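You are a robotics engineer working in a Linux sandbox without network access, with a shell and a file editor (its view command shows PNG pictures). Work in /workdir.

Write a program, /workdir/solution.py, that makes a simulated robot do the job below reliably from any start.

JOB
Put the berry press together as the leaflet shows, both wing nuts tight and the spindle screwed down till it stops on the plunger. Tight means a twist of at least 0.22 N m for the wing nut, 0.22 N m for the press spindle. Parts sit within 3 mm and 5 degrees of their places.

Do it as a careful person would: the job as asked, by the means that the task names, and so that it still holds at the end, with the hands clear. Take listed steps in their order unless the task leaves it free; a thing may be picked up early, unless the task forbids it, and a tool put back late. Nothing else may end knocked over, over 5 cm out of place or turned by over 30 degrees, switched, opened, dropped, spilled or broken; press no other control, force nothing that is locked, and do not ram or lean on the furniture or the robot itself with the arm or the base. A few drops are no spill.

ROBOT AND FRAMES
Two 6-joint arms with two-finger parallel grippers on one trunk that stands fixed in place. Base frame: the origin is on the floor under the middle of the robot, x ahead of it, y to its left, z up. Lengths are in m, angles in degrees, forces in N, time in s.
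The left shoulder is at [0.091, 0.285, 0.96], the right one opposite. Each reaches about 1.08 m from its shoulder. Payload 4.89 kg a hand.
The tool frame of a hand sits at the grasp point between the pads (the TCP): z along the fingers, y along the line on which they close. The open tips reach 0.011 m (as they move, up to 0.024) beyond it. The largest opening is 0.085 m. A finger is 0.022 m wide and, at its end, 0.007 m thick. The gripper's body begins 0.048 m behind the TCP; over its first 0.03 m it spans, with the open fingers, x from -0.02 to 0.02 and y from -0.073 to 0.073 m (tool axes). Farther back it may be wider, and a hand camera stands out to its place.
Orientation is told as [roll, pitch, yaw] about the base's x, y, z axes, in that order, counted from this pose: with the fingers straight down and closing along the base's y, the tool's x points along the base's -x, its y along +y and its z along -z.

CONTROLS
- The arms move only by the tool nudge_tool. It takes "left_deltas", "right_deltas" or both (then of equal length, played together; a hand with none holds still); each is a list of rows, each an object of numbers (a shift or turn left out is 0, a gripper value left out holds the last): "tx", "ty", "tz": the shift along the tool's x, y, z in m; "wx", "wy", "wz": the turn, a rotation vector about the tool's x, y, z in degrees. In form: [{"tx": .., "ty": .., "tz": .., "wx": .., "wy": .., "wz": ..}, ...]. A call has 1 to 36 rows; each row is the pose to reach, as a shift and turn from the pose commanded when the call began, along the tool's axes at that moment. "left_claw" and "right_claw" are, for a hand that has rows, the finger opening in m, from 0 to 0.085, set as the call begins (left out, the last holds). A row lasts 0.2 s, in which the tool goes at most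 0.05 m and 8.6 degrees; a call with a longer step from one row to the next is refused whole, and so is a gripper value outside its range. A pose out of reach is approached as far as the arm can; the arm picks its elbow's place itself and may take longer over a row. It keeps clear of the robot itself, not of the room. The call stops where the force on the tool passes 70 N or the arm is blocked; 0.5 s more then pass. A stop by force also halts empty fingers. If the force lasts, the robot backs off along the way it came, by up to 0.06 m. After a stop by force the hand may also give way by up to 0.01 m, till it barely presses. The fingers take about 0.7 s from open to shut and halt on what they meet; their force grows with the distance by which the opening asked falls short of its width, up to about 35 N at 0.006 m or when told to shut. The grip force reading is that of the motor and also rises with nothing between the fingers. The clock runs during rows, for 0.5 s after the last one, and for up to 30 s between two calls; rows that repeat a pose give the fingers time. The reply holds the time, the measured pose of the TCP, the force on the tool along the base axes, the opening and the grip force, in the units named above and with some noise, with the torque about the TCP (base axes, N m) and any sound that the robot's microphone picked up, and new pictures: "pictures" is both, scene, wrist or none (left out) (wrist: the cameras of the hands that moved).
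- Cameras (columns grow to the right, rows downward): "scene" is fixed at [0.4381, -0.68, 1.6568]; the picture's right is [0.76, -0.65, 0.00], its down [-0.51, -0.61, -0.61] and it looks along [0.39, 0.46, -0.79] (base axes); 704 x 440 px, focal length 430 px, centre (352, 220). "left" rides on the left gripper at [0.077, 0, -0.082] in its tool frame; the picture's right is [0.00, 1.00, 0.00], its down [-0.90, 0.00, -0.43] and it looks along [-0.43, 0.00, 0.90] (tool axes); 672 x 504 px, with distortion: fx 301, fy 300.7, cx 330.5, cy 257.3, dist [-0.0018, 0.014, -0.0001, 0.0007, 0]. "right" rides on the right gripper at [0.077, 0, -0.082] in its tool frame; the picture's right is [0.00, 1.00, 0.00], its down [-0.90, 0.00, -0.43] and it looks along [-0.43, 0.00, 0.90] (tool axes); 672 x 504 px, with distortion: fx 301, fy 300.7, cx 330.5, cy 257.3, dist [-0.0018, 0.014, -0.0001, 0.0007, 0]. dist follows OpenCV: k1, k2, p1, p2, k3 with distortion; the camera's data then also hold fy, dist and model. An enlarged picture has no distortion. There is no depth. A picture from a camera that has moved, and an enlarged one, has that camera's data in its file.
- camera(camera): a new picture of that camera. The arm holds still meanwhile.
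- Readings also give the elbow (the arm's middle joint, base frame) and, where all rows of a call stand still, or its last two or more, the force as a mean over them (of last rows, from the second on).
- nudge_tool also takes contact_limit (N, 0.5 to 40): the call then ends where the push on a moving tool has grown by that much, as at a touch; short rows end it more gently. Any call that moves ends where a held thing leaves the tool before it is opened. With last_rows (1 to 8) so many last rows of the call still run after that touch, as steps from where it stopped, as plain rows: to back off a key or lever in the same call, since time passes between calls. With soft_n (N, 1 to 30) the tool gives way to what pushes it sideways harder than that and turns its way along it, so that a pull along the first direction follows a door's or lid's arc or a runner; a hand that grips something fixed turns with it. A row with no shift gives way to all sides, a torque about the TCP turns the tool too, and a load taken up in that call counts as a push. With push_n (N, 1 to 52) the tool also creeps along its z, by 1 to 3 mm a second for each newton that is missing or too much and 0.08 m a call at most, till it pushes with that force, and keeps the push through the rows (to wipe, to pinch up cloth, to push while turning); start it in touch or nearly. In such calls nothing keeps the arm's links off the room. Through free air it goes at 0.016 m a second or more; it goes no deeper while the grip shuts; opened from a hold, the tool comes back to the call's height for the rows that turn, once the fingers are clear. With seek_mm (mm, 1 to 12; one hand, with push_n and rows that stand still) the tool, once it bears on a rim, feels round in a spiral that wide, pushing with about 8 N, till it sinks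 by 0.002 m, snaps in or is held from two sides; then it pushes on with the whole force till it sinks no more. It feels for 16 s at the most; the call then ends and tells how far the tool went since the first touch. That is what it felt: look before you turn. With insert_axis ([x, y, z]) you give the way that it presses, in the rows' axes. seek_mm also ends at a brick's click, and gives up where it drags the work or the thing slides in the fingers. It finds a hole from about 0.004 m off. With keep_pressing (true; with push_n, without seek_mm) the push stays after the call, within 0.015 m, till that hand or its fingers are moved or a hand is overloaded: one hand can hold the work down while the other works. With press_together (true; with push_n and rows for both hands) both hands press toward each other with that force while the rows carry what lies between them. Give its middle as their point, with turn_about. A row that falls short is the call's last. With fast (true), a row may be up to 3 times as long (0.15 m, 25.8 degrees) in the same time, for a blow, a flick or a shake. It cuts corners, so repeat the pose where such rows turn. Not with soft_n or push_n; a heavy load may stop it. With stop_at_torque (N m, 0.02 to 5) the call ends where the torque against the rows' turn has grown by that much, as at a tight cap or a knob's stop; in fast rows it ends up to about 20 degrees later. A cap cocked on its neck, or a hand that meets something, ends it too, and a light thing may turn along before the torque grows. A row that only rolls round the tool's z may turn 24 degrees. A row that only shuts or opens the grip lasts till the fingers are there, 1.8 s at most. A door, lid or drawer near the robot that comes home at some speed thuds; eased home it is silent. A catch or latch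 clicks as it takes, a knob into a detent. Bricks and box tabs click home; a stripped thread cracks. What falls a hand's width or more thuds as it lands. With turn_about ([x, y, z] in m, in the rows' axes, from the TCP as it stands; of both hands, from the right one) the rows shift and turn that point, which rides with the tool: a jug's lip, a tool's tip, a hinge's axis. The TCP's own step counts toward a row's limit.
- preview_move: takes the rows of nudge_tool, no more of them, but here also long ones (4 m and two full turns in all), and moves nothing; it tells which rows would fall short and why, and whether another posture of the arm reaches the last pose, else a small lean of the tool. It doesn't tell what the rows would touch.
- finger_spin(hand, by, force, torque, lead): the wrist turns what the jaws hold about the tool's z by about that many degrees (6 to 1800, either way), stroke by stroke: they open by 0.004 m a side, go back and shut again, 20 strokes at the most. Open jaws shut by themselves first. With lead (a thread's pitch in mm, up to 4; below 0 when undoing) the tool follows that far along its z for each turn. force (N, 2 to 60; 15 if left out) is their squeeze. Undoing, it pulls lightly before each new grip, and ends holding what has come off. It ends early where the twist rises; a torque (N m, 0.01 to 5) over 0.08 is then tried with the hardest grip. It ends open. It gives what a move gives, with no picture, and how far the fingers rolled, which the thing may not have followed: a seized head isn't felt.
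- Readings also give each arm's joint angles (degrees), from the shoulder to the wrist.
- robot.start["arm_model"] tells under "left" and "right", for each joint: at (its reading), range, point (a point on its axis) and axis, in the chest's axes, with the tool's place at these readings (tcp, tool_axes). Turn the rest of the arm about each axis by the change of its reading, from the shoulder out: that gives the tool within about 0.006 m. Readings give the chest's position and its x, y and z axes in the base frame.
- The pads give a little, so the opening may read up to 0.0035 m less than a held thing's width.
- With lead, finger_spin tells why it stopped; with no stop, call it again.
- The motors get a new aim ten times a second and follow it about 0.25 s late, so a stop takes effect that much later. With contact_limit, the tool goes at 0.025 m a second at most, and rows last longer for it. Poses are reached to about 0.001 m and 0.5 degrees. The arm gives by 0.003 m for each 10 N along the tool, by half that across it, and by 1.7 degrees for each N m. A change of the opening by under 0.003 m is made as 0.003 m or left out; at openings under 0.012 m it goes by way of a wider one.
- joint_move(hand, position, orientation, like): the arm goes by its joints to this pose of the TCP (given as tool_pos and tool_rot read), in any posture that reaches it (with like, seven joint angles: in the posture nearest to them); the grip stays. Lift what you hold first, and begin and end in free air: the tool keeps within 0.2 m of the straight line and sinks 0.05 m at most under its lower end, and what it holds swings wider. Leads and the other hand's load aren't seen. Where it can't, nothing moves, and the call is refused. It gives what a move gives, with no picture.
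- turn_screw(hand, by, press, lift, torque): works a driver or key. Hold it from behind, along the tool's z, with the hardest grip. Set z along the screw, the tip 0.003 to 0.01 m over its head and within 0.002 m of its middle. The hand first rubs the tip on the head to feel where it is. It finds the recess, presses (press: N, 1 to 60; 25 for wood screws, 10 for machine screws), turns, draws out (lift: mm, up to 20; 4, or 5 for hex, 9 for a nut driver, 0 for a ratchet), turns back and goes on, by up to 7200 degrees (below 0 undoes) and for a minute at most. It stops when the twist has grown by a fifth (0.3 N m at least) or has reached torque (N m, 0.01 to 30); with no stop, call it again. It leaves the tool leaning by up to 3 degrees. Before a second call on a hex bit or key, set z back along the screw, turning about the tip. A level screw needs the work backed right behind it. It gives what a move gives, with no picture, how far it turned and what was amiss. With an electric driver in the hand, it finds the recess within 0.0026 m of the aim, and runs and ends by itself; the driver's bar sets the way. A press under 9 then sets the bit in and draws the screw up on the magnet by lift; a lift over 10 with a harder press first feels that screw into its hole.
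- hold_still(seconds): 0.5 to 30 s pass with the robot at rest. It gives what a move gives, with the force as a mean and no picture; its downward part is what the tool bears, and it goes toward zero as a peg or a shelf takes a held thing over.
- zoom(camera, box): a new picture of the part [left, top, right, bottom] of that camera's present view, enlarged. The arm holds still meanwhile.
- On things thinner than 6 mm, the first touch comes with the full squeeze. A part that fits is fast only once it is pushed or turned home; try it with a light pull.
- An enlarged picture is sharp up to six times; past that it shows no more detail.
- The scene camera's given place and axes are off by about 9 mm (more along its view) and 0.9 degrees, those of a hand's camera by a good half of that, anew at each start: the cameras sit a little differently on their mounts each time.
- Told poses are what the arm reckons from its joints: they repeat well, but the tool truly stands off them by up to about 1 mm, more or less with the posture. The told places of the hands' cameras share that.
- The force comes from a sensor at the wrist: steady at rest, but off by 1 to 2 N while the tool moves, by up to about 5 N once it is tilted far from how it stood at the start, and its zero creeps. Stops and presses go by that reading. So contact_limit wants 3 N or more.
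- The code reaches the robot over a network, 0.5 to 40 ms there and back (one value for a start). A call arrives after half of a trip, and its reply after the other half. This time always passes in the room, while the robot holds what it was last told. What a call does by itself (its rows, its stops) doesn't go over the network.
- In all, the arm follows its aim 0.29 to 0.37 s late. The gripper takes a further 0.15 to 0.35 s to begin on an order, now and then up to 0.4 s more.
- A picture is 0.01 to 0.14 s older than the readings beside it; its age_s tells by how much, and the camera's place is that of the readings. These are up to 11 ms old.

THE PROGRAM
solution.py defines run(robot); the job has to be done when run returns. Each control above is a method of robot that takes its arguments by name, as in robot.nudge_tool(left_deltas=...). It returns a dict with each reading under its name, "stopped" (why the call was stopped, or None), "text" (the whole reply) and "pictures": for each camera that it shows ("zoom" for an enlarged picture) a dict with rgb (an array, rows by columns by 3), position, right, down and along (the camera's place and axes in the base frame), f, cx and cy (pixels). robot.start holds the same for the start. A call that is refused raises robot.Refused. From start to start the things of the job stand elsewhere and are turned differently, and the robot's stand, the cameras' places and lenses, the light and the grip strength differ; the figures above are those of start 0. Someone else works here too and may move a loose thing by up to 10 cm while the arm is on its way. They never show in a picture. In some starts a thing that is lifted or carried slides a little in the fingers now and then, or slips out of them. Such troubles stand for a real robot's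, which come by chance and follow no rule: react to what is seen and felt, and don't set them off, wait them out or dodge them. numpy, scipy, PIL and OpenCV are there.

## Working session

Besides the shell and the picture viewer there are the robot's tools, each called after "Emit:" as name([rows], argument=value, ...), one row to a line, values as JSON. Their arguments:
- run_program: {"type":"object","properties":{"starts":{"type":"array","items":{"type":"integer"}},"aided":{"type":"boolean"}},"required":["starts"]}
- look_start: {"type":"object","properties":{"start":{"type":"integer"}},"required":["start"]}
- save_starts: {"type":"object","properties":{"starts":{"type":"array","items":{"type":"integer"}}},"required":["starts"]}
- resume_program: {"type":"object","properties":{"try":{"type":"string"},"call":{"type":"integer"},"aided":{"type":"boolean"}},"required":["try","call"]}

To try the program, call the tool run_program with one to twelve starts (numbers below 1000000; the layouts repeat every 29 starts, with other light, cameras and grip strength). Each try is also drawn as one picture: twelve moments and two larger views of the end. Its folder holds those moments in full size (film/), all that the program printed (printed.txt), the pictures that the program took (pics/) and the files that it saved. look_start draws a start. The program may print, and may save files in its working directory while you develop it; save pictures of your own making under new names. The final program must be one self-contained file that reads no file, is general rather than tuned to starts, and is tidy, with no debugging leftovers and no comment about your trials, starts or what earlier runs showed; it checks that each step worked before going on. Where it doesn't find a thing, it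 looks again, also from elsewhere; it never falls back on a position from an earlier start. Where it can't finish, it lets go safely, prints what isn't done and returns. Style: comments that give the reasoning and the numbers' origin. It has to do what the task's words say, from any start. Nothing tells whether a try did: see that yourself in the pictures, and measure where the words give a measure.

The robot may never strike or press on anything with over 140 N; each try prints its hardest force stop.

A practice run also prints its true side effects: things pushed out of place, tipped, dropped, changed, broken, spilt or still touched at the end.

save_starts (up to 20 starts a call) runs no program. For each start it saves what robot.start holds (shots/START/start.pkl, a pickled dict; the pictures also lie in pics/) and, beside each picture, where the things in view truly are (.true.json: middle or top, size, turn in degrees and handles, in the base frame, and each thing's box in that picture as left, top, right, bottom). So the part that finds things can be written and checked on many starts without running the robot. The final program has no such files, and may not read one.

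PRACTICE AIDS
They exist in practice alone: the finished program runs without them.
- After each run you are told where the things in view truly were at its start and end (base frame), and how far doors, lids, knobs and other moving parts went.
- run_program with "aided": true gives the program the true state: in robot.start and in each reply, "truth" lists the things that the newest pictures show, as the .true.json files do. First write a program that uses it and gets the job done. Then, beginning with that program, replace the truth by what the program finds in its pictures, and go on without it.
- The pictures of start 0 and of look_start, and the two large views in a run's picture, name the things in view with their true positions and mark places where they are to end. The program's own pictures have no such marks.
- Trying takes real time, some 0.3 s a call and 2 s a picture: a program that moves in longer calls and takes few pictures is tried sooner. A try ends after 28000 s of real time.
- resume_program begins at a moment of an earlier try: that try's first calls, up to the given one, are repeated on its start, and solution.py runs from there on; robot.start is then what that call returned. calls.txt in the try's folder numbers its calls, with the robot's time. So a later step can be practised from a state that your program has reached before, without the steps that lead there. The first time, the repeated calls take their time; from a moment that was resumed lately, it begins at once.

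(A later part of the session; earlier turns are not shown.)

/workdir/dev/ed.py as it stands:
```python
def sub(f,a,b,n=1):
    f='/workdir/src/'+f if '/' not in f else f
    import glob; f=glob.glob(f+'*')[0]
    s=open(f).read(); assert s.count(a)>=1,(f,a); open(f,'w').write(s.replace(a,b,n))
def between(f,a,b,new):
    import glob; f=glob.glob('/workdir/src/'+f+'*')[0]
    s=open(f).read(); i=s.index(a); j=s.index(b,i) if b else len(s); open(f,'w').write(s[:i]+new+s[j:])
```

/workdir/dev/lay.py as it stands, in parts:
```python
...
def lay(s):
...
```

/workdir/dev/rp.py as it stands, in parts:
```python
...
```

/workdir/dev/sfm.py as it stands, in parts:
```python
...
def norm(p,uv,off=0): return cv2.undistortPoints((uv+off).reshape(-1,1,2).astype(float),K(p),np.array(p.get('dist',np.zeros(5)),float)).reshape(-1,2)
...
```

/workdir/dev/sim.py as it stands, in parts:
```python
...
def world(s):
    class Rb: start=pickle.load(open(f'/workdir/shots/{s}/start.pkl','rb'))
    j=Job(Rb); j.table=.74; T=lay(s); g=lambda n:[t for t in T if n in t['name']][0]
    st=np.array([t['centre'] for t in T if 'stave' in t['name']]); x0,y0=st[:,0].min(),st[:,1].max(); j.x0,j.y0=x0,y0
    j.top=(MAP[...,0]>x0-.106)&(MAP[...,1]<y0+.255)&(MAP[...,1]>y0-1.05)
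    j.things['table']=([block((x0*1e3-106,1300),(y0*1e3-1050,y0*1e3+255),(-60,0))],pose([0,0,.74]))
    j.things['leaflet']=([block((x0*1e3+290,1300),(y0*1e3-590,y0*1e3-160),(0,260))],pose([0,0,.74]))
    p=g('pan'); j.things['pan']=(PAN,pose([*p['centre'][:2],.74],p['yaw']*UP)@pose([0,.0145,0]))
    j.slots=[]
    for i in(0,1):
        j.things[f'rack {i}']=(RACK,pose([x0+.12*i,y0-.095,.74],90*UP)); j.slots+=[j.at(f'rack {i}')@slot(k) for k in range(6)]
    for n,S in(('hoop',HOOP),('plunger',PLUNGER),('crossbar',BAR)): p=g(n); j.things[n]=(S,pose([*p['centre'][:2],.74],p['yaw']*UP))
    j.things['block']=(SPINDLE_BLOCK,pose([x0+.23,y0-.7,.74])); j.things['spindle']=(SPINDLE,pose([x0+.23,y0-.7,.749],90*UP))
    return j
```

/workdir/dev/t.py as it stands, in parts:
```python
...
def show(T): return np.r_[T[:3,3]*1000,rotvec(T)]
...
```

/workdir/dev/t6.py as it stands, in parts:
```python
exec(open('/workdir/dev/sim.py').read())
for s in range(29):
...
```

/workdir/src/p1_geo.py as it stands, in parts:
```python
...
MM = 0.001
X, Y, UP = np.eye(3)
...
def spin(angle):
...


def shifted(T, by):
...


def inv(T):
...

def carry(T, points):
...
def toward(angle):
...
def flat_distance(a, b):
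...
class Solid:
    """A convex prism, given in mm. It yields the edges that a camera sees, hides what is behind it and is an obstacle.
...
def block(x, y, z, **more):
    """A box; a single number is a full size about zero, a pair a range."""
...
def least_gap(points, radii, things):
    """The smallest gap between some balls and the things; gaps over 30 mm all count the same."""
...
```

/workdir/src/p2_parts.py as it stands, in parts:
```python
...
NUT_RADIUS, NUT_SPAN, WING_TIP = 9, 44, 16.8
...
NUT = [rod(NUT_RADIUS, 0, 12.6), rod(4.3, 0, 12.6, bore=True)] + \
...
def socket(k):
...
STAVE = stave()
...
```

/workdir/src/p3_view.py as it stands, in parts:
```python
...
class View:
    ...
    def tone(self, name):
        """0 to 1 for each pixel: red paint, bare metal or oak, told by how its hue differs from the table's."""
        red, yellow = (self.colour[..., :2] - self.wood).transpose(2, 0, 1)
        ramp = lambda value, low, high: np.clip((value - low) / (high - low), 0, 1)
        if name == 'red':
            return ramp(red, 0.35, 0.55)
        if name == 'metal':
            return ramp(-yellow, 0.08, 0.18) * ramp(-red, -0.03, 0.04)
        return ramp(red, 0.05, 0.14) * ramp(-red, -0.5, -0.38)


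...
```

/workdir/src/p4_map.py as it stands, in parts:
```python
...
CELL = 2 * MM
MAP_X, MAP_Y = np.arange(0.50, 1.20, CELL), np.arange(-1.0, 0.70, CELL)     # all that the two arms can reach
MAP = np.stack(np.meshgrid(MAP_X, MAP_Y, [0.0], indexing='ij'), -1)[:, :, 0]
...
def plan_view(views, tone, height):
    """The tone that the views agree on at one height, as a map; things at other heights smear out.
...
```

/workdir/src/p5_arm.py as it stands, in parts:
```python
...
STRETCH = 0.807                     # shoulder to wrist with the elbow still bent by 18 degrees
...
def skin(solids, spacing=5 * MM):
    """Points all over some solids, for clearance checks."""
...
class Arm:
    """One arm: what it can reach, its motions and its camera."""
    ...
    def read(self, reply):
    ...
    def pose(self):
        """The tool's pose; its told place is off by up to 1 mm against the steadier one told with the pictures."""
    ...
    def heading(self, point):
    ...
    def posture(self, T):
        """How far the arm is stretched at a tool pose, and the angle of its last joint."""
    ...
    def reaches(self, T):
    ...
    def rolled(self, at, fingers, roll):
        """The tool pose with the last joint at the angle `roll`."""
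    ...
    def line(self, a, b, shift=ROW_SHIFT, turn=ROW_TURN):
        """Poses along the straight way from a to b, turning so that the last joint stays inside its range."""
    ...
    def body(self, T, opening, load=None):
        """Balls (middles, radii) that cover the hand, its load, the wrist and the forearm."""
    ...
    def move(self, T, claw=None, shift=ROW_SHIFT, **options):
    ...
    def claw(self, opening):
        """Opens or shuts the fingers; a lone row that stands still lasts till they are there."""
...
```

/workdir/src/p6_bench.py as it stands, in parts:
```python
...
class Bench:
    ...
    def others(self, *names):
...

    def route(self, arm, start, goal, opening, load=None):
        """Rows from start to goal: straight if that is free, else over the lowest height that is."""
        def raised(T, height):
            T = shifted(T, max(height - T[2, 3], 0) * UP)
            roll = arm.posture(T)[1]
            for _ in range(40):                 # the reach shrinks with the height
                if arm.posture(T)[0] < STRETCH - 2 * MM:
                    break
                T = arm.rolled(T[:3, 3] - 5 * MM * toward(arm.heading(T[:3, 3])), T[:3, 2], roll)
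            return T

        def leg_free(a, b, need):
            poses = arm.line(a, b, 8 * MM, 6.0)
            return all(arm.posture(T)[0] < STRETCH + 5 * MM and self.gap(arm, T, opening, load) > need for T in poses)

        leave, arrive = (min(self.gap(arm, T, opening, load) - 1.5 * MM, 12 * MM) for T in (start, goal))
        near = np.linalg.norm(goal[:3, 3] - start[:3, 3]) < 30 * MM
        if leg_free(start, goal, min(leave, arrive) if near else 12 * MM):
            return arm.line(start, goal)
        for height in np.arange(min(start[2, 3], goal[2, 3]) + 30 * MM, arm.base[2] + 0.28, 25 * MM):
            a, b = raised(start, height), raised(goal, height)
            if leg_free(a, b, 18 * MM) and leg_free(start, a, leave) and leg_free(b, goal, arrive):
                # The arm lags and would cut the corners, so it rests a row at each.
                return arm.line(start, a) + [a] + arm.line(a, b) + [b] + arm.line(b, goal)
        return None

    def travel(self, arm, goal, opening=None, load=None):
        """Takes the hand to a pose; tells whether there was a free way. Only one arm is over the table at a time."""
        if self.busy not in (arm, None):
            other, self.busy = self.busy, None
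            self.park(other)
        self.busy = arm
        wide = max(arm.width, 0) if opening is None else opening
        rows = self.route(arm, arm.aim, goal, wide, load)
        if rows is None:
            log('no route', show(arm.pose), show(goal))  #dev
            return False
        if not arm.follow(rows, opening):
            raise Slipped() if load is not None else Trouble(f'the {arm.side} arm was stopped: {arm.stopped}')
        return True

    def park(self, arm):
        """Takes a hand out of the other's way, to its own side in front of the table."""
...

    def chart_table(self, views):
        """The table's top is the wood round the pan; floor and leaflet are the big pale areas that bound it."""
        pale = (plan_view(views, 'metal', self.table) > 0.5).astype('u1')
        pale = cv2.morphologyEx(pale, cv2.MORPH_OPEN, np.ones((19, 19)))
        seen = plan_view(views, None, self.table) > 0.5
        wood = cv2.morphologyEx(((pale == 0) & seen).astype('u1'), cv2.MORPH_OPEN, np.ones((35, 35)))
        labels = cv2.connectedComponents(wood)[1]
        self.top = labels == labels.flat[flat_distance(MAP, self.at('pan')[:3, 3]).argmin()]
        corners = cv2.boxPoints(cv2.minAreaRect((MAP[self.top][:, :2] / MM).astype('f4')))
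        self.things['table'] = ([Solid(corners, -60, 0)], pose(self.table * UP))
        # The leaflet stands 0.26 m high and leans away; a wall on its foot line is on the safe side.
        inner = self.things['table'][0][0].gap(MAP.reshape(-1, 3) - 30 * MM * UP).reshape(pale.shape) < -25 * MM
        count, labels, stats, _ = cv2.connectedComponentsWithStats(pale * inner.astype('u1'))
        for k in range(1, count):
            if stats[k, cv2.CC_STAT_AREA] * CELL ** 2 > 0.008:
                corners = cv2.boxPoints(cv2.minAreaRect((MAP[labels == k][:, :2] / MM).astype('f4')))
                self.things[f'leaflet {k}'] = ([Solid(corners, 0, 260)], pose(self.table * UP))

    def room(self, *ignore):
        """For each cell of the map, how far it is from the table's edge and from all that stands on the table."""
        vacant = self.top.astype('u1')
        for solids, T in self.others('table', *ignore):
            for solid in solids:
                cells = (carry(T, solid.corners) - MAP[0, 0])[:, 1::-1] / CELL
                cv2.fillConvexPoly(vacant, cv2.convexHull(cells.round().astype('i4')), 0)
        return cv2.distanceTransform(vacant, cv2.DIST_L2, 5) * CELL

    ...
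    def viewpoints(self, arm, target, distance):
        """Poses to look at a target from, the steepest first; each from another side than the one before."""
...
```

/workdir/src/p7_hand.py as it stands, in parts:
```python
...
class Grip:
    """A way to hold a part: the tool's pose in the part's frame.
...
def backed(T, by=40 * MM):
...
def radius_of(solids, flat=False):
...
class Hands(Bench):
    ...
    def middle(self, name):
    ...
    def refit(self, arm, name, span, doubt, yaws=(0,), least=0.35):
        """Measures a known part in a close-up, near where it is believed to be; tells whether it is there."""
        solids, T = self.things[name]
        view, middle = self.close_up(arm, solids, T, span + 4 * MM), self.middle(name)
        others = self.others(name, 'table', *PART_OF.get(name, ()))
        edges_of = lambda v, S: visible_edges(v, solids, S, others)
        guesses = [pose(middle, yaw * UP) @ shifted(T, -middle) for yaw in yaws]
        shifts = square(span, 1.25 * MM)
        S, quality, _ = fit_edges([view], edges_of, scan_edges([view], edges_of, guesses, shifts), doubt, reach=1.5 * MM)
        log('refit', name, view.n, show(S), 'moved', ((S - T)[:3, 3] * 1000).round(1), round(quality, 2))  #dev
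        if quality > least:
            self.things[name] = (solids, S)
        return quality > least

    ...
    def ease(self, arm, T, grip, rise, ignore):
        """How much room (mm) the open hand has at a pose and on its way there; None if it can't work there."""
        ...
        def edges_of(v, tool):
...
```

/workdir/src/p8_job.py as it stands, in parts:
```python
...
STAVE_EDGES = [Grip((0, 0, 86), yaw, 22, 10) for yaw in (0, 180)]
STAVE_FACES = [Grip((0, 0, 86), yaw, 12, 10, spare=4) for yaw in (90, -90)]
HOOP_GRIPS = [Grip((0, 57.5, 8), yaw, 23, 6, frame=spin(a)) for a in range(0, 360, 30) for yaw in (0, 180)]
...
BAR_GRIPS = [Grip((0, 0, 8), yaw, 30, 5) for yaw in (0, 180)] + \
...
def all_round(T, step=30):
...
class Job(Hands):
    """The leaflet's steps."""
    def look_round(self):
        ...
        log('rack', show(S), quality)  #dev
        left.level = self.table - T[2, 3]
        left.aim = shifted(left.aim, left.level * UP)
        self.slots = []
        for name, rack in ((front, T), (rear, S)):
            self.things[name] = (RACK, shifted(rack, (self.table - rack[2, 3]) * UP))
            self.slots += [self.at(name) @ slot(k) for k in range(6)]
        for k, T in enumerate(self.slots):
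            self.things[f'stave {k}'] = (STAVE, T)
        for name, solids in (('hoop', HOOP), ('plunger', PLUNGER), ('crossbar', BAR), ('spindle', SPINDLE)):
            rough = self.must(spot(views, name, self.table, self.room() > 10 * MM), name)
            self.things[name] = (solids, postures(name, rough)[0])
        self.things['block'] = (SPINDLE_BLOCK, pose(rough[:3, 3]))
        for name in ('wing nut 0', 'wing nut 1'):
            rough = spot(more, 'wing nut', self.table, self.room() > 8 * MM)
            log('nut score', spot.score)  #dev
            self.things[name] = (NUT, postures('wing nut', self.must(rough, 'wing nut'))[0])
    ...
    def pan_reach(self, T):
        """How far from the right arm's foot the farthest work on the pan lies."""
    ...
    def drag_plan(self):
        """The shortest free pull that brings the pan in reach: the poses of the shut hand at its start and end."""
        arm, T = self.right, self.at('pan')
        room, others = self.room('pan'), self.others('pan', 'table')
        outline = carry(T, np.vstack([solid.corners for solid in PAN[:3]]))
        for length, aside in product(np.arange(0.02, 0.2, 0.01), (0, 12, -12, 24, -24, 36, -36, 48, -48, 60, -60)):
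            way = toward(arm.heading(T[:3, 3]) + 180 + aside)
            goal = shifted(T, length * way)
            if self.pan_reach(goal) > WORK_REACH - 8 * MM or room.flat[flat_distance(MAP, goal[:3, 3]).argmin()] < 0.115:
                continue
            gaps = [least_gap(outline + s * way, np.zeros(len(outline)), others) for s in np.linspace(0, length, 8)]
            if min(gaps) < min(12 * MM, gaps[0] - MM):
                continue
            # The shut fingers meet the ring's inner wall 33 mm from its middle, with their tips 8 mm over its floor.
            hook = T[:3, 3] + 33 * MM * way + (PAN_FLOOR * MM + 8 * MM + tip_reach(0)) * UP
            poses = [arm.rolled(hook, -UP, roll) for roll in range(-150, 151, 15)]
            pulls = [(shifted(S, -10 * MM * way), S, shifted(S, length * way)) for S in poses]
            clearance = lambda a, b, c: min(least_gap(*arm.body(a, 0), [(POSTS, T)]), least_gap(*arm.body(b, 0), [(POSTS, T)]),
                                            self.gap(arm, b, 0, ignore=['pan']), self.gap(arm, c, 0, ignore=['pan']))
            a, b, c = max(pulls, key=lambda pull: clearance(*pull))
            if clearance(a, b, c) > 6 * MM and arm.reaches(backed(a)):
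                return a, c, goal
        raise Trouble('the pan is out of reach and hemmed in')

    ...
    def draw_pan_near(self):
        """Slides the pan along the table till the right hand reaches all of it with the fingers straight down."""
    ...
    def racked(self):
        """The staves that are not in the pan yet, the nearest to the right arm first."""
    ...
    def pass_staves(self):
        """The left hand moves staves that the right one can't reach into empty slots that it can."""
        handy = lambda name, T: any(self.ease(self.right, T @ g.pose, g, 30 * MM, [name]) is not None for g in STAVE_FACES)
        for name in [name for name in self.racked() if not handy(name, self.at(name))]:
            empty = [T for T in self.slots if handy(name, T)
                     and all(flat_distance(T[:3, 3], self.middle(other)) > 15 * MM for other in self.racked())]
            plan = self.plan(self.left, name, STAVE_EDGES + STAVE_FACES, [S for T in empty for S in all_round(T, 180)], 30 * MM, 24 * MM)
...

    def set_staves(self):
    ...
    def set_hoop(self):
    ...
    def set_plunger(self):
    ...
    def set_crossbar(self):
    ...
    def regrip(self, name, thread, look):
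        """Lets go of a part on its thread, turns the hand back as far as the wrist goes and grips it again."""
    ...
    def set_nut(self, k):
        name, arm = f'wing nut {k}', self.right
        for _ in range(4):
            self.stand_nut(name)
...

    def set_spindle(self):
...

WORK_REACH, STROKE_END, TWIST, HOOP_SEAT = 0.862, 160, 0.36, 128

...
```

View /workdir/v/a.png

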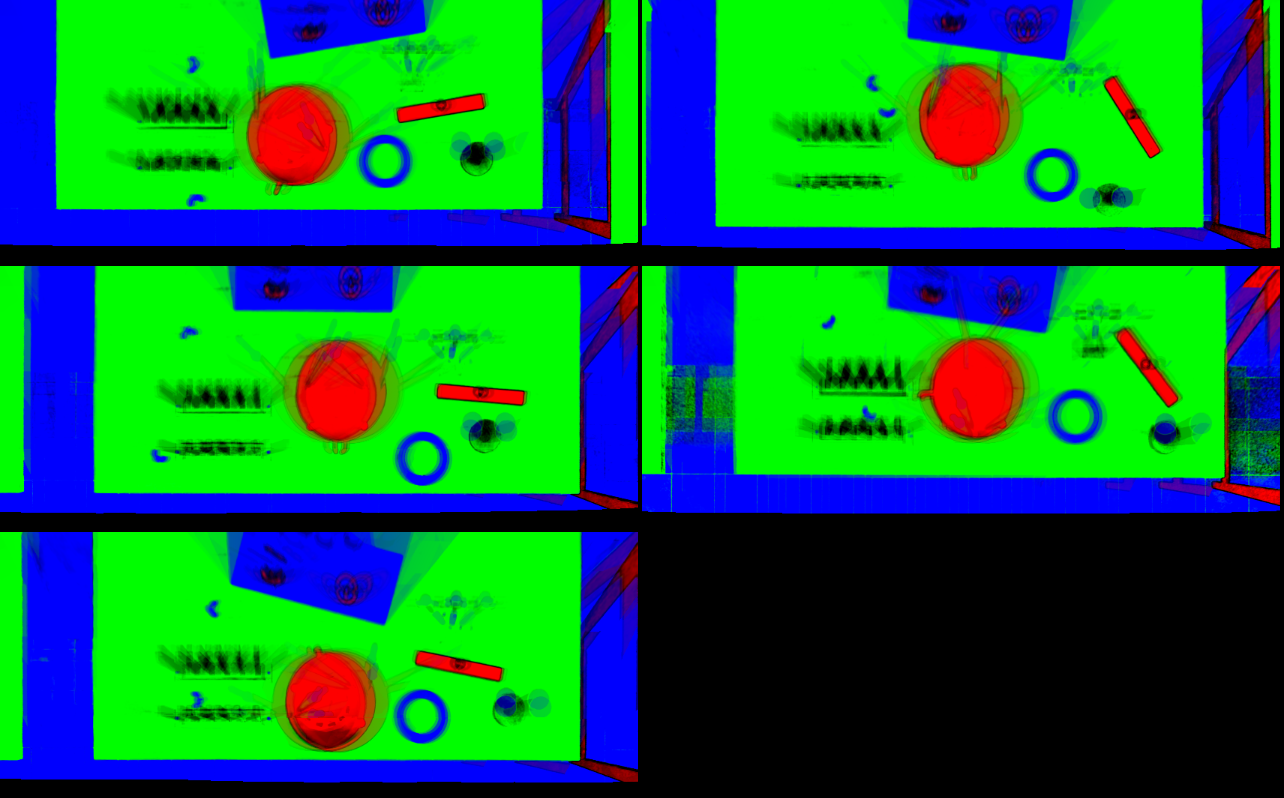

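```bash
cd /workdir; python - <<'E'
exec(open('/workdir/dev/ed.py').read())
sub('p3','''        """0 to 1 for each pixel: red paint, bare metal or oak, told by how its hue differs from the table's."""''','''        """0 to 1 for each pixel: table, red paint, bare metal or oak, told by how its hue differs from the table's."""''')
sub('p3',"        if name == 'red':","        if name == 'table':\n            return ramp(-np.hypot(red, yellow / 1.8), -0.12, -0.06)\n        if name == 'red':")
between('p6',"    def chart_table(","    def room(",'''    def chart_table(self, views):
        """The table is the largest patch of wood in sight, and square to the robot; what is large and pale on it is the leaflet."""
        def patches(tone, least_width):
            solid = cv2.morphologyEx((plan_view(views, tone, self.table) > 0.6).astype('u1'), cv2.MORPH_OPEN,
                                     np.ones((round(least_width / CELL),) * 2))
            count, labels = cv2.connectedComponents(solid)
            return [labels == k for k in range(1, count)]

        wood = max(patches('table', 30 * MM), key=np.sum)
        front = np.median(MAP_X[wood.argmax(0)][wood.any(0)])
        right, left = (np.median(MAP_Y[::way][wood[:, ::way].argmax(1)][wood.any(1)]) for way in (1, -1))
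        self.top = (MAP[..., 0] > front) & (MAP[..., 1] > right) & (MAP[..., 1] < left)
        outline = block((front / MM, MAP_X[-1] / MM), (right / MM, left / MM), (-60, 0))
        self.things['table'] = ([outline], pose(self.table * UP))
        inner = cv2.erode(self.top.astype('u1'), np.ones((25, 25))) > 0
        for k, patch in enumerate(patches('metal', 38 * MM)):
            if (patch & inner).sum() * CELL ** 2 > 0.008:
                # The leaflet stands 0.26 m high and leans away; a wall on its foot line is on the safe side.
                hull = cv2.approxPolyDP(cv2.convexHull((MAP[patch & inner][:, :2] / MM).astype('f4')), 4, True)
                self.things[f'leaflet {k}'] = ([Solid(hull[:, 0], 0, 260)], pose(self.table * UP))

''')
between('p6',"    def route(","    def travel(",'''    def route(self, arm, start, goal, opening, load=None):
        """Rows from start to goal: straight if that is free, else over the lowest height that is; or None."""
        gap = lambda T: self.gap(arm, T, opening, load)
        in_reach = lambda T: arm.posture(T)[0] < STRETCH

        def leg_free(a, b, need):
            return all(arm.posture(T)[0] < STRETCH + 5 * MM and gap(T) > need for T in arm.line(a, b, 8 * MM, 6.0))

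        def snug(T):                            # a hand that is close to something may only not come closer
            return min(gap(T) - 1.5 * MM, 12 * MM)

        def exits(T, height, detours):
            """Ways up to a height: straight up as far as the arm reaches, and from there on a slant toward the robot."""
            top = T
            while top[2, 3] < height - 0.1 * MM and in_reach(shifted(top, 5 * MM * UP)):
                top = shifted(top, min(5 * MM, height - top[2, 3]) * UP)
            if not leg_free(T, top, snug(T)):
                return []
            ways = []
            for aside, least in detours:
                way, at = toward(arm.heading(T[:3, 3]) + 180 + aside), [*T[:2, 3], max(height, T[2, 3])]
                ends = (arm.rolled(at + s * way, T[:3, 2], arm.posture(T)[1]) for s in np.arange(least, 0.25, 5 * MM))
                end = next(filter(in_reach, ends), None)
                if end is not None and leg_free(top, end, snug(top)):
                    ways.append([T, top, end])
            return ways

        near = np.linalg.norm(goal[:3, 3] - start[:3, 3]) < 30 * MM
        if leg_free(start, goal, min(snug(start), snug(goal)) if near else 12 * MM):
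            return arm.line(start, goal)
        heights = np.arange(min(start[2, 3], goal[2, 3]) + 30 * MM, arm.base[2] + 0.28, 25 * MM)
        for detours, height in product(([(0, 0)], [(0, 0)] + [(a, 70 * MM) for a in (0, 40, -40, 80, -80)]), heights):
            for rise, fall in product(exits(start, height, detours), exits(goal, height, detours)):
                if leg_free(rise[-1], fall[-1], 18 * MM):
                    corners, rows = rise + fall[::-1], []
                    for a, b in zip(corners, corners[1:]):
                        if not np.allclose(a, b, atol=1e-4):
                            rows += arm.line(a, b) + [b]    # the arm lags and would cut the corner, so it rests a row
                    return rows
        return None

''')
sub('p7',"""        guesses = [pose(middle, yaw * UP) @ shifted(T, -middle) for yaw in yaws]
""","""        if len(edges_of(view, T)[0]) < 40:                  # it is hidden from here, so there is nothing to learn
            log('refit', name, view.n, 'hidden')  #dev
            return True
        guesses = [pose(middle, yaw * UP) @ shifted(T, -middle) for yaw in yaws]
""")
sub('p8',"shifted(S, length * way))","shifted(S, (length + DRAG_LOSS) * way))")
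sub('p8',"WORK_REACH, STROKE_END","DRAG_LOSS = 17 * MM\nWORK_REACH, STROKE_END")
E
python dev/rp.py 025_start6 | tail -14
cat > dev/dry.py <<'E'
# dry.py layouts... : kinematic dry run with perfect perception
exec(open('/workdir/dev/sim.py').read())
VERB='-v' in sys.argv
def log(*a):
    if VERB: print(*a)
STAT={}
def play(self,poses,claw=None,**o):
    for T in poses:
        if self.posture(T)[0]>STRETCH+.008 or abs(self.posture(T)[1])>171: STAT['far']=STAT.get('far',0)+1; log('FAR',self.posture(T))
    self.told=self.aim=poses[-1]; self.stopped=None; STAT['rows']=STAT.get('rows',0)+len(poses)+2.5; STAT['calls']=STAT.get('calls',0)+1
    if claw is not None: self.width=claw if claw>0 else getattr(self,'gw',0)
Arm.play=play; Arm.look=lambda *a,**k:None; Grip.holds=lambda s,a:True
class Dry(Job):
    def refit(s,*a,**k): return True
    def triangulate(s,*a,**k): return True
    def sight(s,arm,name,*a,**k):
        return any(s.travel(arm,T,.085) for T in islice(s.viewpoints(arm,s.middle(name),.16+radius_of(s.things[name][0])),3))
    def sight_pan(s): s.sight(s.right,'pan')
    def take(s,arm,name,grip,*a): arm.gw=grip.width; r=Job.take(s,arm,name,grip,*a); s.moves.append(arm.side[0]+name[0]+('' if r else '!')); return r
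    def in_hand(s,arm,name,grip): s.things[name]=(s.things[name][0],arm.pose@inv(s.held))
    def lower(s,arm,goal,*a): arm.move(goal@s.held); return 0
    def tighten(s): return True
    def screw(s,name,th):
        s.regrip(name,th,False); s.things[name]=(s.things[name][0],shifted(s.at(name),(th.seat-th.start)*UP)); a=s.right; a.claw(th.opening); a.move(backed(a.aim))
def dry(s,seed=None):
    j=world(s); j.__class__=Dry; j.done=[]; j.moves=[]; STAT.clear(); t=time.time()
    for k,T in enumerate(j.slots): j.things[f'stave {k}']=(STAVE,T)
    rng=np.random.default_rng(s if seed is None else seed)
    nuts=[t for t in lay(s) if 'nut' in t['name']]
    for k in range(2):
        if k<len(nuts) and seed is None: p,yaw=np.r_[nuts[k]['centre'][:2],.74],nuts[k]['yaw']
        else:
            ok=(j.room()>.024)&(MAP[...,0]<j.x0+.3)&(abs(MAP[...,1]-j.y0+.05)<.17); p=MAP[ok][rng.integers(ok.sum())]+.74*UP; yaw=rng.uniform(0,360)
        j.things[f'wing nut {k}']=(NUT,pose(p,yaw*UP)@pose([0,12*MM,NUT_RADIUS*MM],90*X))
    if seed is not None: shake(j,rng)
    msg='ok'
    try:
        j.draw_pan_near(); j.set_staves(); j.set_hoop(); j.set_plunger(); j.set_crossbar(); j.set_nut(0); j.set_nut(1); j.set_spindle(); j.park(j.busy)
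    except Trouble as e: msg='FAIL '+str(e)
    print(s,seed,len(nuts),msg,' '.join(j.moves).replace('rs ','+').replace('ls ','-'),STAT,'%.0fs'%(time.time()-t),flush=True); return j
def shake(j,rng):
    for n in ('hoop','plunger','crossbar'):
        S,T=j.things[n]
        for _ in range(50):
            U=shifted(T,rng.uniform(.03,.1)*toward(rng.uniform(0,360)))@spin(rng.uniform(-30,30)); P=carry(U,skin(S))
            if least_gap(P,np.zeros(len(P)),j.others(n,'table'))>.012 and P[:,0].min()>j.x0-.1 and P[:,1].min()>j.y0-1.04: j.things[n]=(S,U); break
if sys.argv[0].endswith('dry.py'):
    for a in sys.argv[1:]:
        if a!='-v': dry(*map(int,a.split(':')))
E
export OMP_NUM_THREADS=1; (timeout 560 python dev/dry.py 0 2 4 6 8 10 > /tmp/a.txt 2>&1 &  timeout 560 python dev/dry.py 1 3 5 7 9 11 > /tmp/b.txt 2>&1; wait); cat /tmp/a.txt /tmp/b.txt
```

```text
cal 9 [ 850.7  -177.74  746.51    0.25    0.35    3.32] 0.97
cal 10 [ 840.88 -179.12  743.02   -0.16    0.36    3.12] 0.95
cal 11 [ 843.36 -190.03  746.75   -0.31   -0.08    3.3 ] 0.95
cal 12 [ 840.57 -190.84  741.92   -0.28   -0.07    3.07] 0.73
cal 13 [ 851.62 -193.88  743.26    0.09   -0.36    3.17] 0.89
cal 14 [ 856.11 -183.25  746.87    0.27   -0.09    3.29] 0.94
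calibrated right [ 848.71 -184.87  739.72    0.      0.      3.41] 0.85 [0.19 3.06 9.22 0.01 0.51 0.13]
EXC IndexError('list index out of range') 0.34624255
pan [ 848.71 -184.87  739.72   -0.     -0.   -176.59] [-0.12 -0.12  0.  ] [0.12 0.12 0.06]
table [  0.     0.   739.72   0.     0.     0.  ] [ 0.64 -0.85 -0.06] [1.2  0.45 0.  ]
leaflet 4 [  0.     0.   739.72   0.     0.     0.  ] [ 1.03 -0.41  0.  ] [ 1.2  -0.09  0.26]
leaflet 6 [  0.     0.   739.72   0.     0.     0.  ] [ 1.08 -0.07  0.  ] [1.2  0.04 0.26]
rack 0 [872.   108.   739.72   0.     0.    90.  ] [-0.11 -0.02  0.  ] [0.11 0.02 0.03]
rack 1 [754.   108.   739.72   0.     0.    88.  ] [-0.11 -0.02  0.  ] [0.11 0.02 0.03]
0 None 0 ok ++--++--++--++--++--++rh rp rc lw rw rw lw rw rw rs {'rows': 3316.0, 'calls': 342} 76s
2 None 0 ok ++++++++----++++rh rp rc lw rw rw rw rw rw rs {'rows': 2689.0, 'calls': 278} 63s
4 None 0 ok +++---+++---+++---+++rh rp rc lw rw rw lw rw rw rs {'rows': 2940.5, 'calls': 321} 74s
6 None 0 FAIL a stave could not be set ++++----++++---++rs {'rows': 1494.0, 'calls': 174} 23s
8 None 0 ok +++++-----+++++--++rh rp rc lw rw rw rw rw rw rs {'rows': 2863.5, 'calls': 307} 70s
10 None 0 ok ++++++++----++++rh rp rc lw rw rw lw rw rs {'rows': 2495.0, 'calls': 270} 58s
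1 None 0 ok +++++-----+++++--++rh rp rc lw rw rw lw rw rw rs {'rows': 2928.5, 'calls': 307} 68s
3 None 0 ok ++++++++----++++rh rp rc lw rw rw rw rw rs {'rows': 2576.5, 'calls': 261} 69s
5 None 0 FAIL a stave could not be set +++++++----+++rs {'rows': 1285.5, 'calls': 139} 31s
7 None 0 FAIL a stave could not be set ++++----++++---++rs {'rows': 1481.0, 'calls': 174} 23s
9 None 0 ok +++---+++---+++---+++rh rp rc lw rw rw lw rw rs {'rows': 2990.0, 'calls': 316} 64s
11 None 0 ok +++---+++---+++---+++rh rp rc lw rw rw rw rw rs {'rows': 3019.5, 'calls': 317} 63s
```

```bash
cd /workdir; cat > dev/u4.py <<'E'
exec(open('/workdir/dev/dry.py').read())
for s in map(int,sys.argv[1:]):
    j=dry(s); R=j.right; print(show(j.at('pan')), j.pan_reach(j.at('pan')), j.racked(), [show(j.at(n)) for n in j.racked()])
    for S in all_round(j.at('pan')@socket(11),180):
        g=STAVE_FACES[0]; T=S@g.pose; print(show(T),R.posture(T),R.posture(backed(T)),j.ease(R,T,g,.028,j.racked()), {n:round(least_gap(*R.body(T,g.opening),[t])*1000,1) for n,t in j.things.items() if least_gap(*R.body(T,g.opening),[t])<.01})
    for n in j.racked(): print([j.ease(R,j.at(n)@g.pose,g,.03,[n]) for g in STAVE_FACES],[j.ease(j.left,j.at(n)@g.pose,g,.03,[n]) for g in STAVE_FACES+STAVE_EDGES])
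E
python dev/u4.py 5 6
```

```text
5 None 0 FAIL a stave could not be set +++++++----+++rs {'rows': 1285.5, 'calls': 139} 31s
[ 841.56 -279.26  740.      0.      0.     95.  ] 0.8507254209761926 ['stave 7'] [array([870.,  -2., 748.,   0.,   0.,  90.])]
[ 865.48 -227.97  879.99 -175.73   38.96    0.  ] (np.float64(0.7352042514896222), np.float64(150.90333918909087)) (np.float64(0.745039991946757), np.float64(150.90333918909087)) 1.9998743567251895 {'stave 0': np.float64(4.0), 'stave 11': np.float64(4.0)}
[ 865.48 -227.97  879.99   38.96  175.73   -0.  ] (np.float64(0.7352042514896222), np.float64(-29.096660810909153)) (np.float64(0.745039991946757), np.float64(-29.096660810909153)) 3.2179411405070066 {'stave 0': np.float64(4.0), 'stave 11': np.float64(4.0)}
[None, None] [None, None, None, None]
6 None 0 FAIL a stave could not be set ++++----++++---++rs {'rows': 1494.0, 'calls': 174} 22s
[ 780.67 -205.45  740.     -0.     -0.   -177.  ] 0.8465219061752743 ['stave 6'] [array([870.,  10., 748.,   0.,   0.,  90.])]
[ 730.24 -179.76  879.99  153.48   94.05   -0.  ] (np.float64(0.6207788240109946), np.float64(-125.87192719958968)) (np.float64(0.6323967477241493), np.float64(-125.87192719958968)) 2.250188476620104 {'stave 0': np.float64(4.0), 'stave 11': np.float64(4.0)}
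[ 730.24 -179.76  879.99  -94.05  153.48    0.  ] (np.float64(0.6207788240109946), np.float64(54.12807280041034)) (np.float64(0.6323967477241493), np.float64(54.12807280041034)) 2.9676270206118978 {'stave 0': np.float64(4.0), 'stave 11': np.float64(4.0)}
[None, None] [None, None, None, None]
```

```bash
cd /workdir; python - <<'E'
exec(open('/workdir/dev/ed.py').read())
sub('p8',"STAVE_FACES = [Grip((0, 0, 86), yaw, 12, 10, spare=4) for yaw in (90, -90)]","STAVE_FACES = [Grip((0, 0, 86), yaw, 12, 10, tilt, spare=4) for yaw in (90, -90) for tilt in (0, 10, -10, 20, -20, 30, -30)]")
sub('p8',"is not None for g in STAVE_FACES)","is not None for g in STAVE_FACES if not g.cost)")
E
export OMP_NUM_THREADS=1; (timeout 570 python dev/dry.py 5 7 13 15 17 19 21 23 > /tmp/a.txt 2>&1 &  timeout 570 python dev/dry.py 6 26 12 14 16 18 20 22 > /tmp/b.txt 2>&1; wait); cat /tmp/a.txt /tmp/b.txt
```

```text
5 None 0 ok +++++++++++-+rh rp rc lw rw lw lw rw rs {'rows': 2281.0, 'calls': 234} 59s
7 None 0 ok ++++++++++--++rh rp rc lw rw rw lw rw rw rs {'rows': 2530.0, 'calls': 262} 56s
13 None 0 FAIL standing nut out of reach +++++++++---+++rh rp rc lw {'rows': 1738.5, 'calls': 191} 40s
15 None 0 ok ++++++++++--++rh rp rc lw rw lw rw rw rs {'rows': 2375.0, 'calls': 252} 57s
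17 None 0 ok ++++++++++++rh rp rc rw rw rw lw rw rs {'rows': 2177.0, 'calls': 230} 54s
19 None 0 ok +++++++++++-+rh rp rc lw rw lw rw rw rs {'rows': 2354.0, 'calls': 240} 59s
21 None 0 ok ++++++++++--++rh rp rc rw rw rw lw rw rw rs {'rows': 2538.5, 'calls': 263} 55s
23 None 0 ok ++++++---++++--++rh rp rc lw rw lw lw rw rs {'rows': 2702.0, 'calls': 278} 59s
6 None 0 FAIL standing nut out of reach ++++++++++--++rh rp rc lw lw rw lw lw {'rows': 2190.5, 'calls': 229} 50s
26 None 0 FAIL the crossbar is out of reach +++++++++++-+rh rp {'rows': 1403.5, 'calls': 149} 32s
12 None 0 ok ++++++++++++rh rp rc lw rw rw rw rw rw rs {'rows': 2373.0, 'calls': 242} 67s
14 None 0 ok +++++++++++-+rh rp rc lw rw lw rw rs {'rows': 2370.0, 'calls': 232} 59s
16 None 0 ok +++++--++--++--++-+rh rp rc lw lw rw lw lw rw rs {'rows': 3046.5, 'calls': 313} 71s
18 None 0 ok +++++++++++-+rh rp rc lw rw rw rw rw rs {'rows': 2268.0, 'calls': 242} 54s
20 None 0 ok ++++++++++++rh rp rc lw lw rw rw rw rw rs {'rows': 2250.0, 'calls': 234} 57s
22 None 0 ok +++++++++++-+rh rp rc lw lw rw lw rw rs {'rows': 2314.5, 'calls': 235} 59s
```

```bash
cd /workdir; cat > dev/u4.py <<'E'
exec(open('/workdir/dev/dry.py').read())
for s in range(29):
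    j=world(s); print(s,j.x0,*(f'{n[:3]} {show(j.at(n))[[0,1,5]].round()} {flat_distance(j.at(n)[:3,3],j.right.base):.2f}' for n in ('crossbar','hoop','plunger')), show(j.at('block'))[:2])
j=world(26); R=j.right
for g in BAR_GRIPS:
    T=j.at('crossbar')@g.pose
    if all(R.reaches(S) for S in (T,backed(T),shifted(T,.02*UP))): print(show(T).round(),g.cost,{n:round(least_gap(*R.body(T,g.opening),[t])*1000,1) for n,t in j.things.items() if least_gap(*R.body(T,g.opening),[t])<.004 and n!='crossbar'})
E
python dev/u4.py | tail -50
```

```text
0 0.75 cro [ 906. -477.  100.] 0.85 hoo [ 766. -328.  -89.] 0.71 plu [ 773. -573. -154.] 0.73 [ 980. -400.]
1 0.7 cro [ 880. -610.   32.] 0.84 hoo [ 729. -395.  -85.] 0.67 plu [ 663. -548.  -54.] 0.62 [ 930. -450.]
2 0.7 cro [ 851. -582.   85.] 0.81 hoo [ 684. -429. -127.] 0.62 plu [ 742. -595.  172.] 0.70 [ 930. -500.]
3 0.7 cro [ 863. -545.  -88.] 0.81 hoo [ 725. -446.  -74.] 0.67 plu [ 705. -616. -144.] 0.67 [ 930. -500.]
4 0.7 cro [ 845. -457.  -78.] 0.79 hoo [ 678. -366. -110.] 0.62 plu [ 725. -587.    3.] 0.69 [ 930. -400.]
5 0.75 cro [ 874. -632.   74.] 0.84 hoo [ 733. -492.    0.] 0.68 plu [ 723. -651. -105.] 0.70 [ 980. -550.]
6 0.75 cro [ 925. -644. -143.] 0.89 hoo [ 798. -454.   22.] 0.74 plu [ 744. -690.   27.] 0.74 [ 980. -500.]
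7 0.75 cro [ 874. -623.  102.] 0.84 hoo [ 731. -463.   91.] 0.67 plu [ 760. -741.  -76.] 0.77 [ 980. -500.]
8 0.7 cro [ 847. -438.  -92.] 0.79 hoo [ 695. -388. -100.] 0.64 plu [ 724. -551.   56.] 0.68 [ 930. -450.]
9 0.7 cro [ 864. -393.  -86.] 0.80 hoo [ 727. -416.  140.] 0.67 plu [ 787. -616. -117.] 0.75 [ 930. -400.]
10 0.7 cro [ 848. -482. -100.] 0.79 hoo [ 717. -439.  -87.] 0.66 plu [ 729. -616.   -4.] 0.70 [ 930. -500.]
11 0.75 cro [ 801. -618.  118.] 0.77 hoo [ 876. -362.   -3.] 0.82 plu [ 721. -438.  -75.] 0.66 [ 980. -450.]
12 0.75 cro [ 924. -774.  -57.] 0.93 hoo [ 813. -542. -173.] 0.76 plu [ 758. -711.  152.] 0.76 [ 980. -600.]
13 0.7 cro [ 871. -473.   94.] 0.81 hoo [ 726. -342. -102.] 0.67 plu [ 732. -549. -153.] 0.68 [ 930. -400.]
14 0.7 cro [ 822. -479. -104.] 0.76 hoo [ 678. -465.    3.] 0.62 plu [ 678. -676.  154.] 0.67 [ 930. -500.]
15 0.7 cro [ 832. -441.  -90.] 0.77 hoo [ 713. -381.  -89.] 0.65 plu [ 730. -535.   77.] 0.68 [ 930. -450.]
16 0.75 cro [ 921. -427.  -84.] 0.86 hoo [ 782. -386.  -73.] 0.72 plu [ 784. -627. -135.] 0.75 [ 980. -400.]
17 0.7 cro [ 859. -648.  -77.] 0.83 hoo [ 697. -526.  -97.] 0.65 plu [ 717. -670.    2.] 0.70 [ 930. -600.]
18 0.7 cro [ 855. -551. -102.] 0.81 hoo [ 722. -440.  -83.] 0.66 plu [ 734. -607.  -32.] 0.70 [ 930. -500.]
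19 0.7 cro [ 872. -539.  -88.] 0.82 hoo [ 723. -472.  -72.] 0.67 plu [ 759. -659.  -27.] 0.74 [ 930. -500.]
20 0.75 cro [ 902. -630. -103.] 0.87 hoo [ 737. -553.  -97.] 0.69 plu [ 761. -801.  -34.] 0.80 [ 980. -600.]
21 0.75 cro [ 898. -508.  -82.] 0.84 hoo [ 773. -467.  -90.] 0.71 plu [ 720. -648. -136.] 0.70 [ 980. -500.]
22 0.7 cro [ 838. -523. -101.] 0.78 hoo [ 706. -424.  -97.] 0.65 plu [ 723. -658.   34.] 0.70 [ 930. -500.]
23 0.7 cro [ 752. -443.  -13.] 0.69 hoo [ 805. -309.   89.] 0.75 plu [ 769. -595. -105.] 0.73 [ 930. -400.]
24 0.7 cro [ 849. -677.  -91.] 0.83 hoo [ 720. -565.   78.] 0.68 plu [ 727. -732.  164.] 0.74 [ 930. -600.]
25 0.75 cro [ 887. -493.  -93.] 0.83 hoo [ 744. -372.  -88.] 0.69 plu [ 743. -546.  -16.] 0.69 [ 980. -450.]
26 0.75 cro [1051. -637.  -96.] 1.01 hoo [ 861. -494. -100.] 0.80 plu [ 888. -665.  -98.] 0.86 [ 980. -550.]
27 0.7 cro [ 837. -672.  -87.] 0.82 hoo [ 704. -448.   86.] 0.64 plu [ 732. -595. -109.] 0.69 [ 930. -500.]
28 0.7 cro [ 858. -459.  -95.] 0.80 hoo [ 690. -408.  104.] 0.63 plu [ 721. -588.  113.] 0.68 [ 930. -450.]
[1045. -630.  780.   59.  124.  -25.] 11.0 {'block': np.float64(-5.4), 'spindle': np.float64(-6.8)}
[1046. -634.  781.   45.  139.  -14.] 9.0 {'spindle': np.float64(-3.3)}
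[1043. -631.  780.   42.  130.  -17.] 11.0 {'block': np.float64(-0.9), 'spindle': np.float64(-5.0)}
[1046. -635.  781.   26.  143.   -8.] 9.0 {'spindle': np.float64(1.1)}
[1042. -634.  780.   25.  133.  -10.] 11.0 {'spindle': np.float64(-2.2)}
[1045. -636.  781.    8.  145.   -2.] 9.0 {'spindle': np.float64(-0.9)}
[1042. -636.  780.    7.  135.   -3.] 11.0 {'spindle': np.float64(-5.4)}
[1045. -638.  781.  -11.  145.    4.] 9.0 {'plunger': np.float64(-11.1), 'spindle': np.float64(-5.1)}
[1042. -638.  780.  -11.  135.    4.] 11.0 {'plunger': np.float64(-17.5), 'spindle': np.float64(-4.7)}
[1046. -639.  781.  -30.  142.   10.] 9.0 {'spindle': np.float64(-3.5)}
[1042. -641.  780.  -28.  133.   12.] 11.0 {'plunger': np.float64(2.4), 'spindle': np.float64(-5.0)}
[1045. -630.  780.  136.  -65.   56.] 11.0 {'spindle': np.float64(-6.8)}
[1046. -634.  781.  154.  -50.   49.] 9.0 {'spindle': np.float64(-4.4)}
[1043. -631.  780.  147.  -48.   61.] 11.0 {'spindle': np.float64(-5.0)}
[1045. -636.  781.  170.   -9.   54.] 9.0 {'spindle': np.float64(-0.9)}
[1042. -636.  780.  164.   -9.   68.] 11.0 {'spindle': np.float64(-4.6)}
[1045. -638.  781. -169.  -13.  -53.] 9.0 {'spindle': np.float64(-4.8)}
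[1042. -638.  780. -163.  -13.  -67.] 11.0 {'plunger': np.float64(-1.9), 'spindle': np.float64(-5.0)}
[1046. -639.  781. -162.  -34.  -51.] 9.0 {'spindle': np.float64(-3.2)}
[1042. -641.  780. -155.  -33.  -64.] 11.0 {'plunger': np.float64(2.4), 'spindle': np.float64(-4.9)}
```

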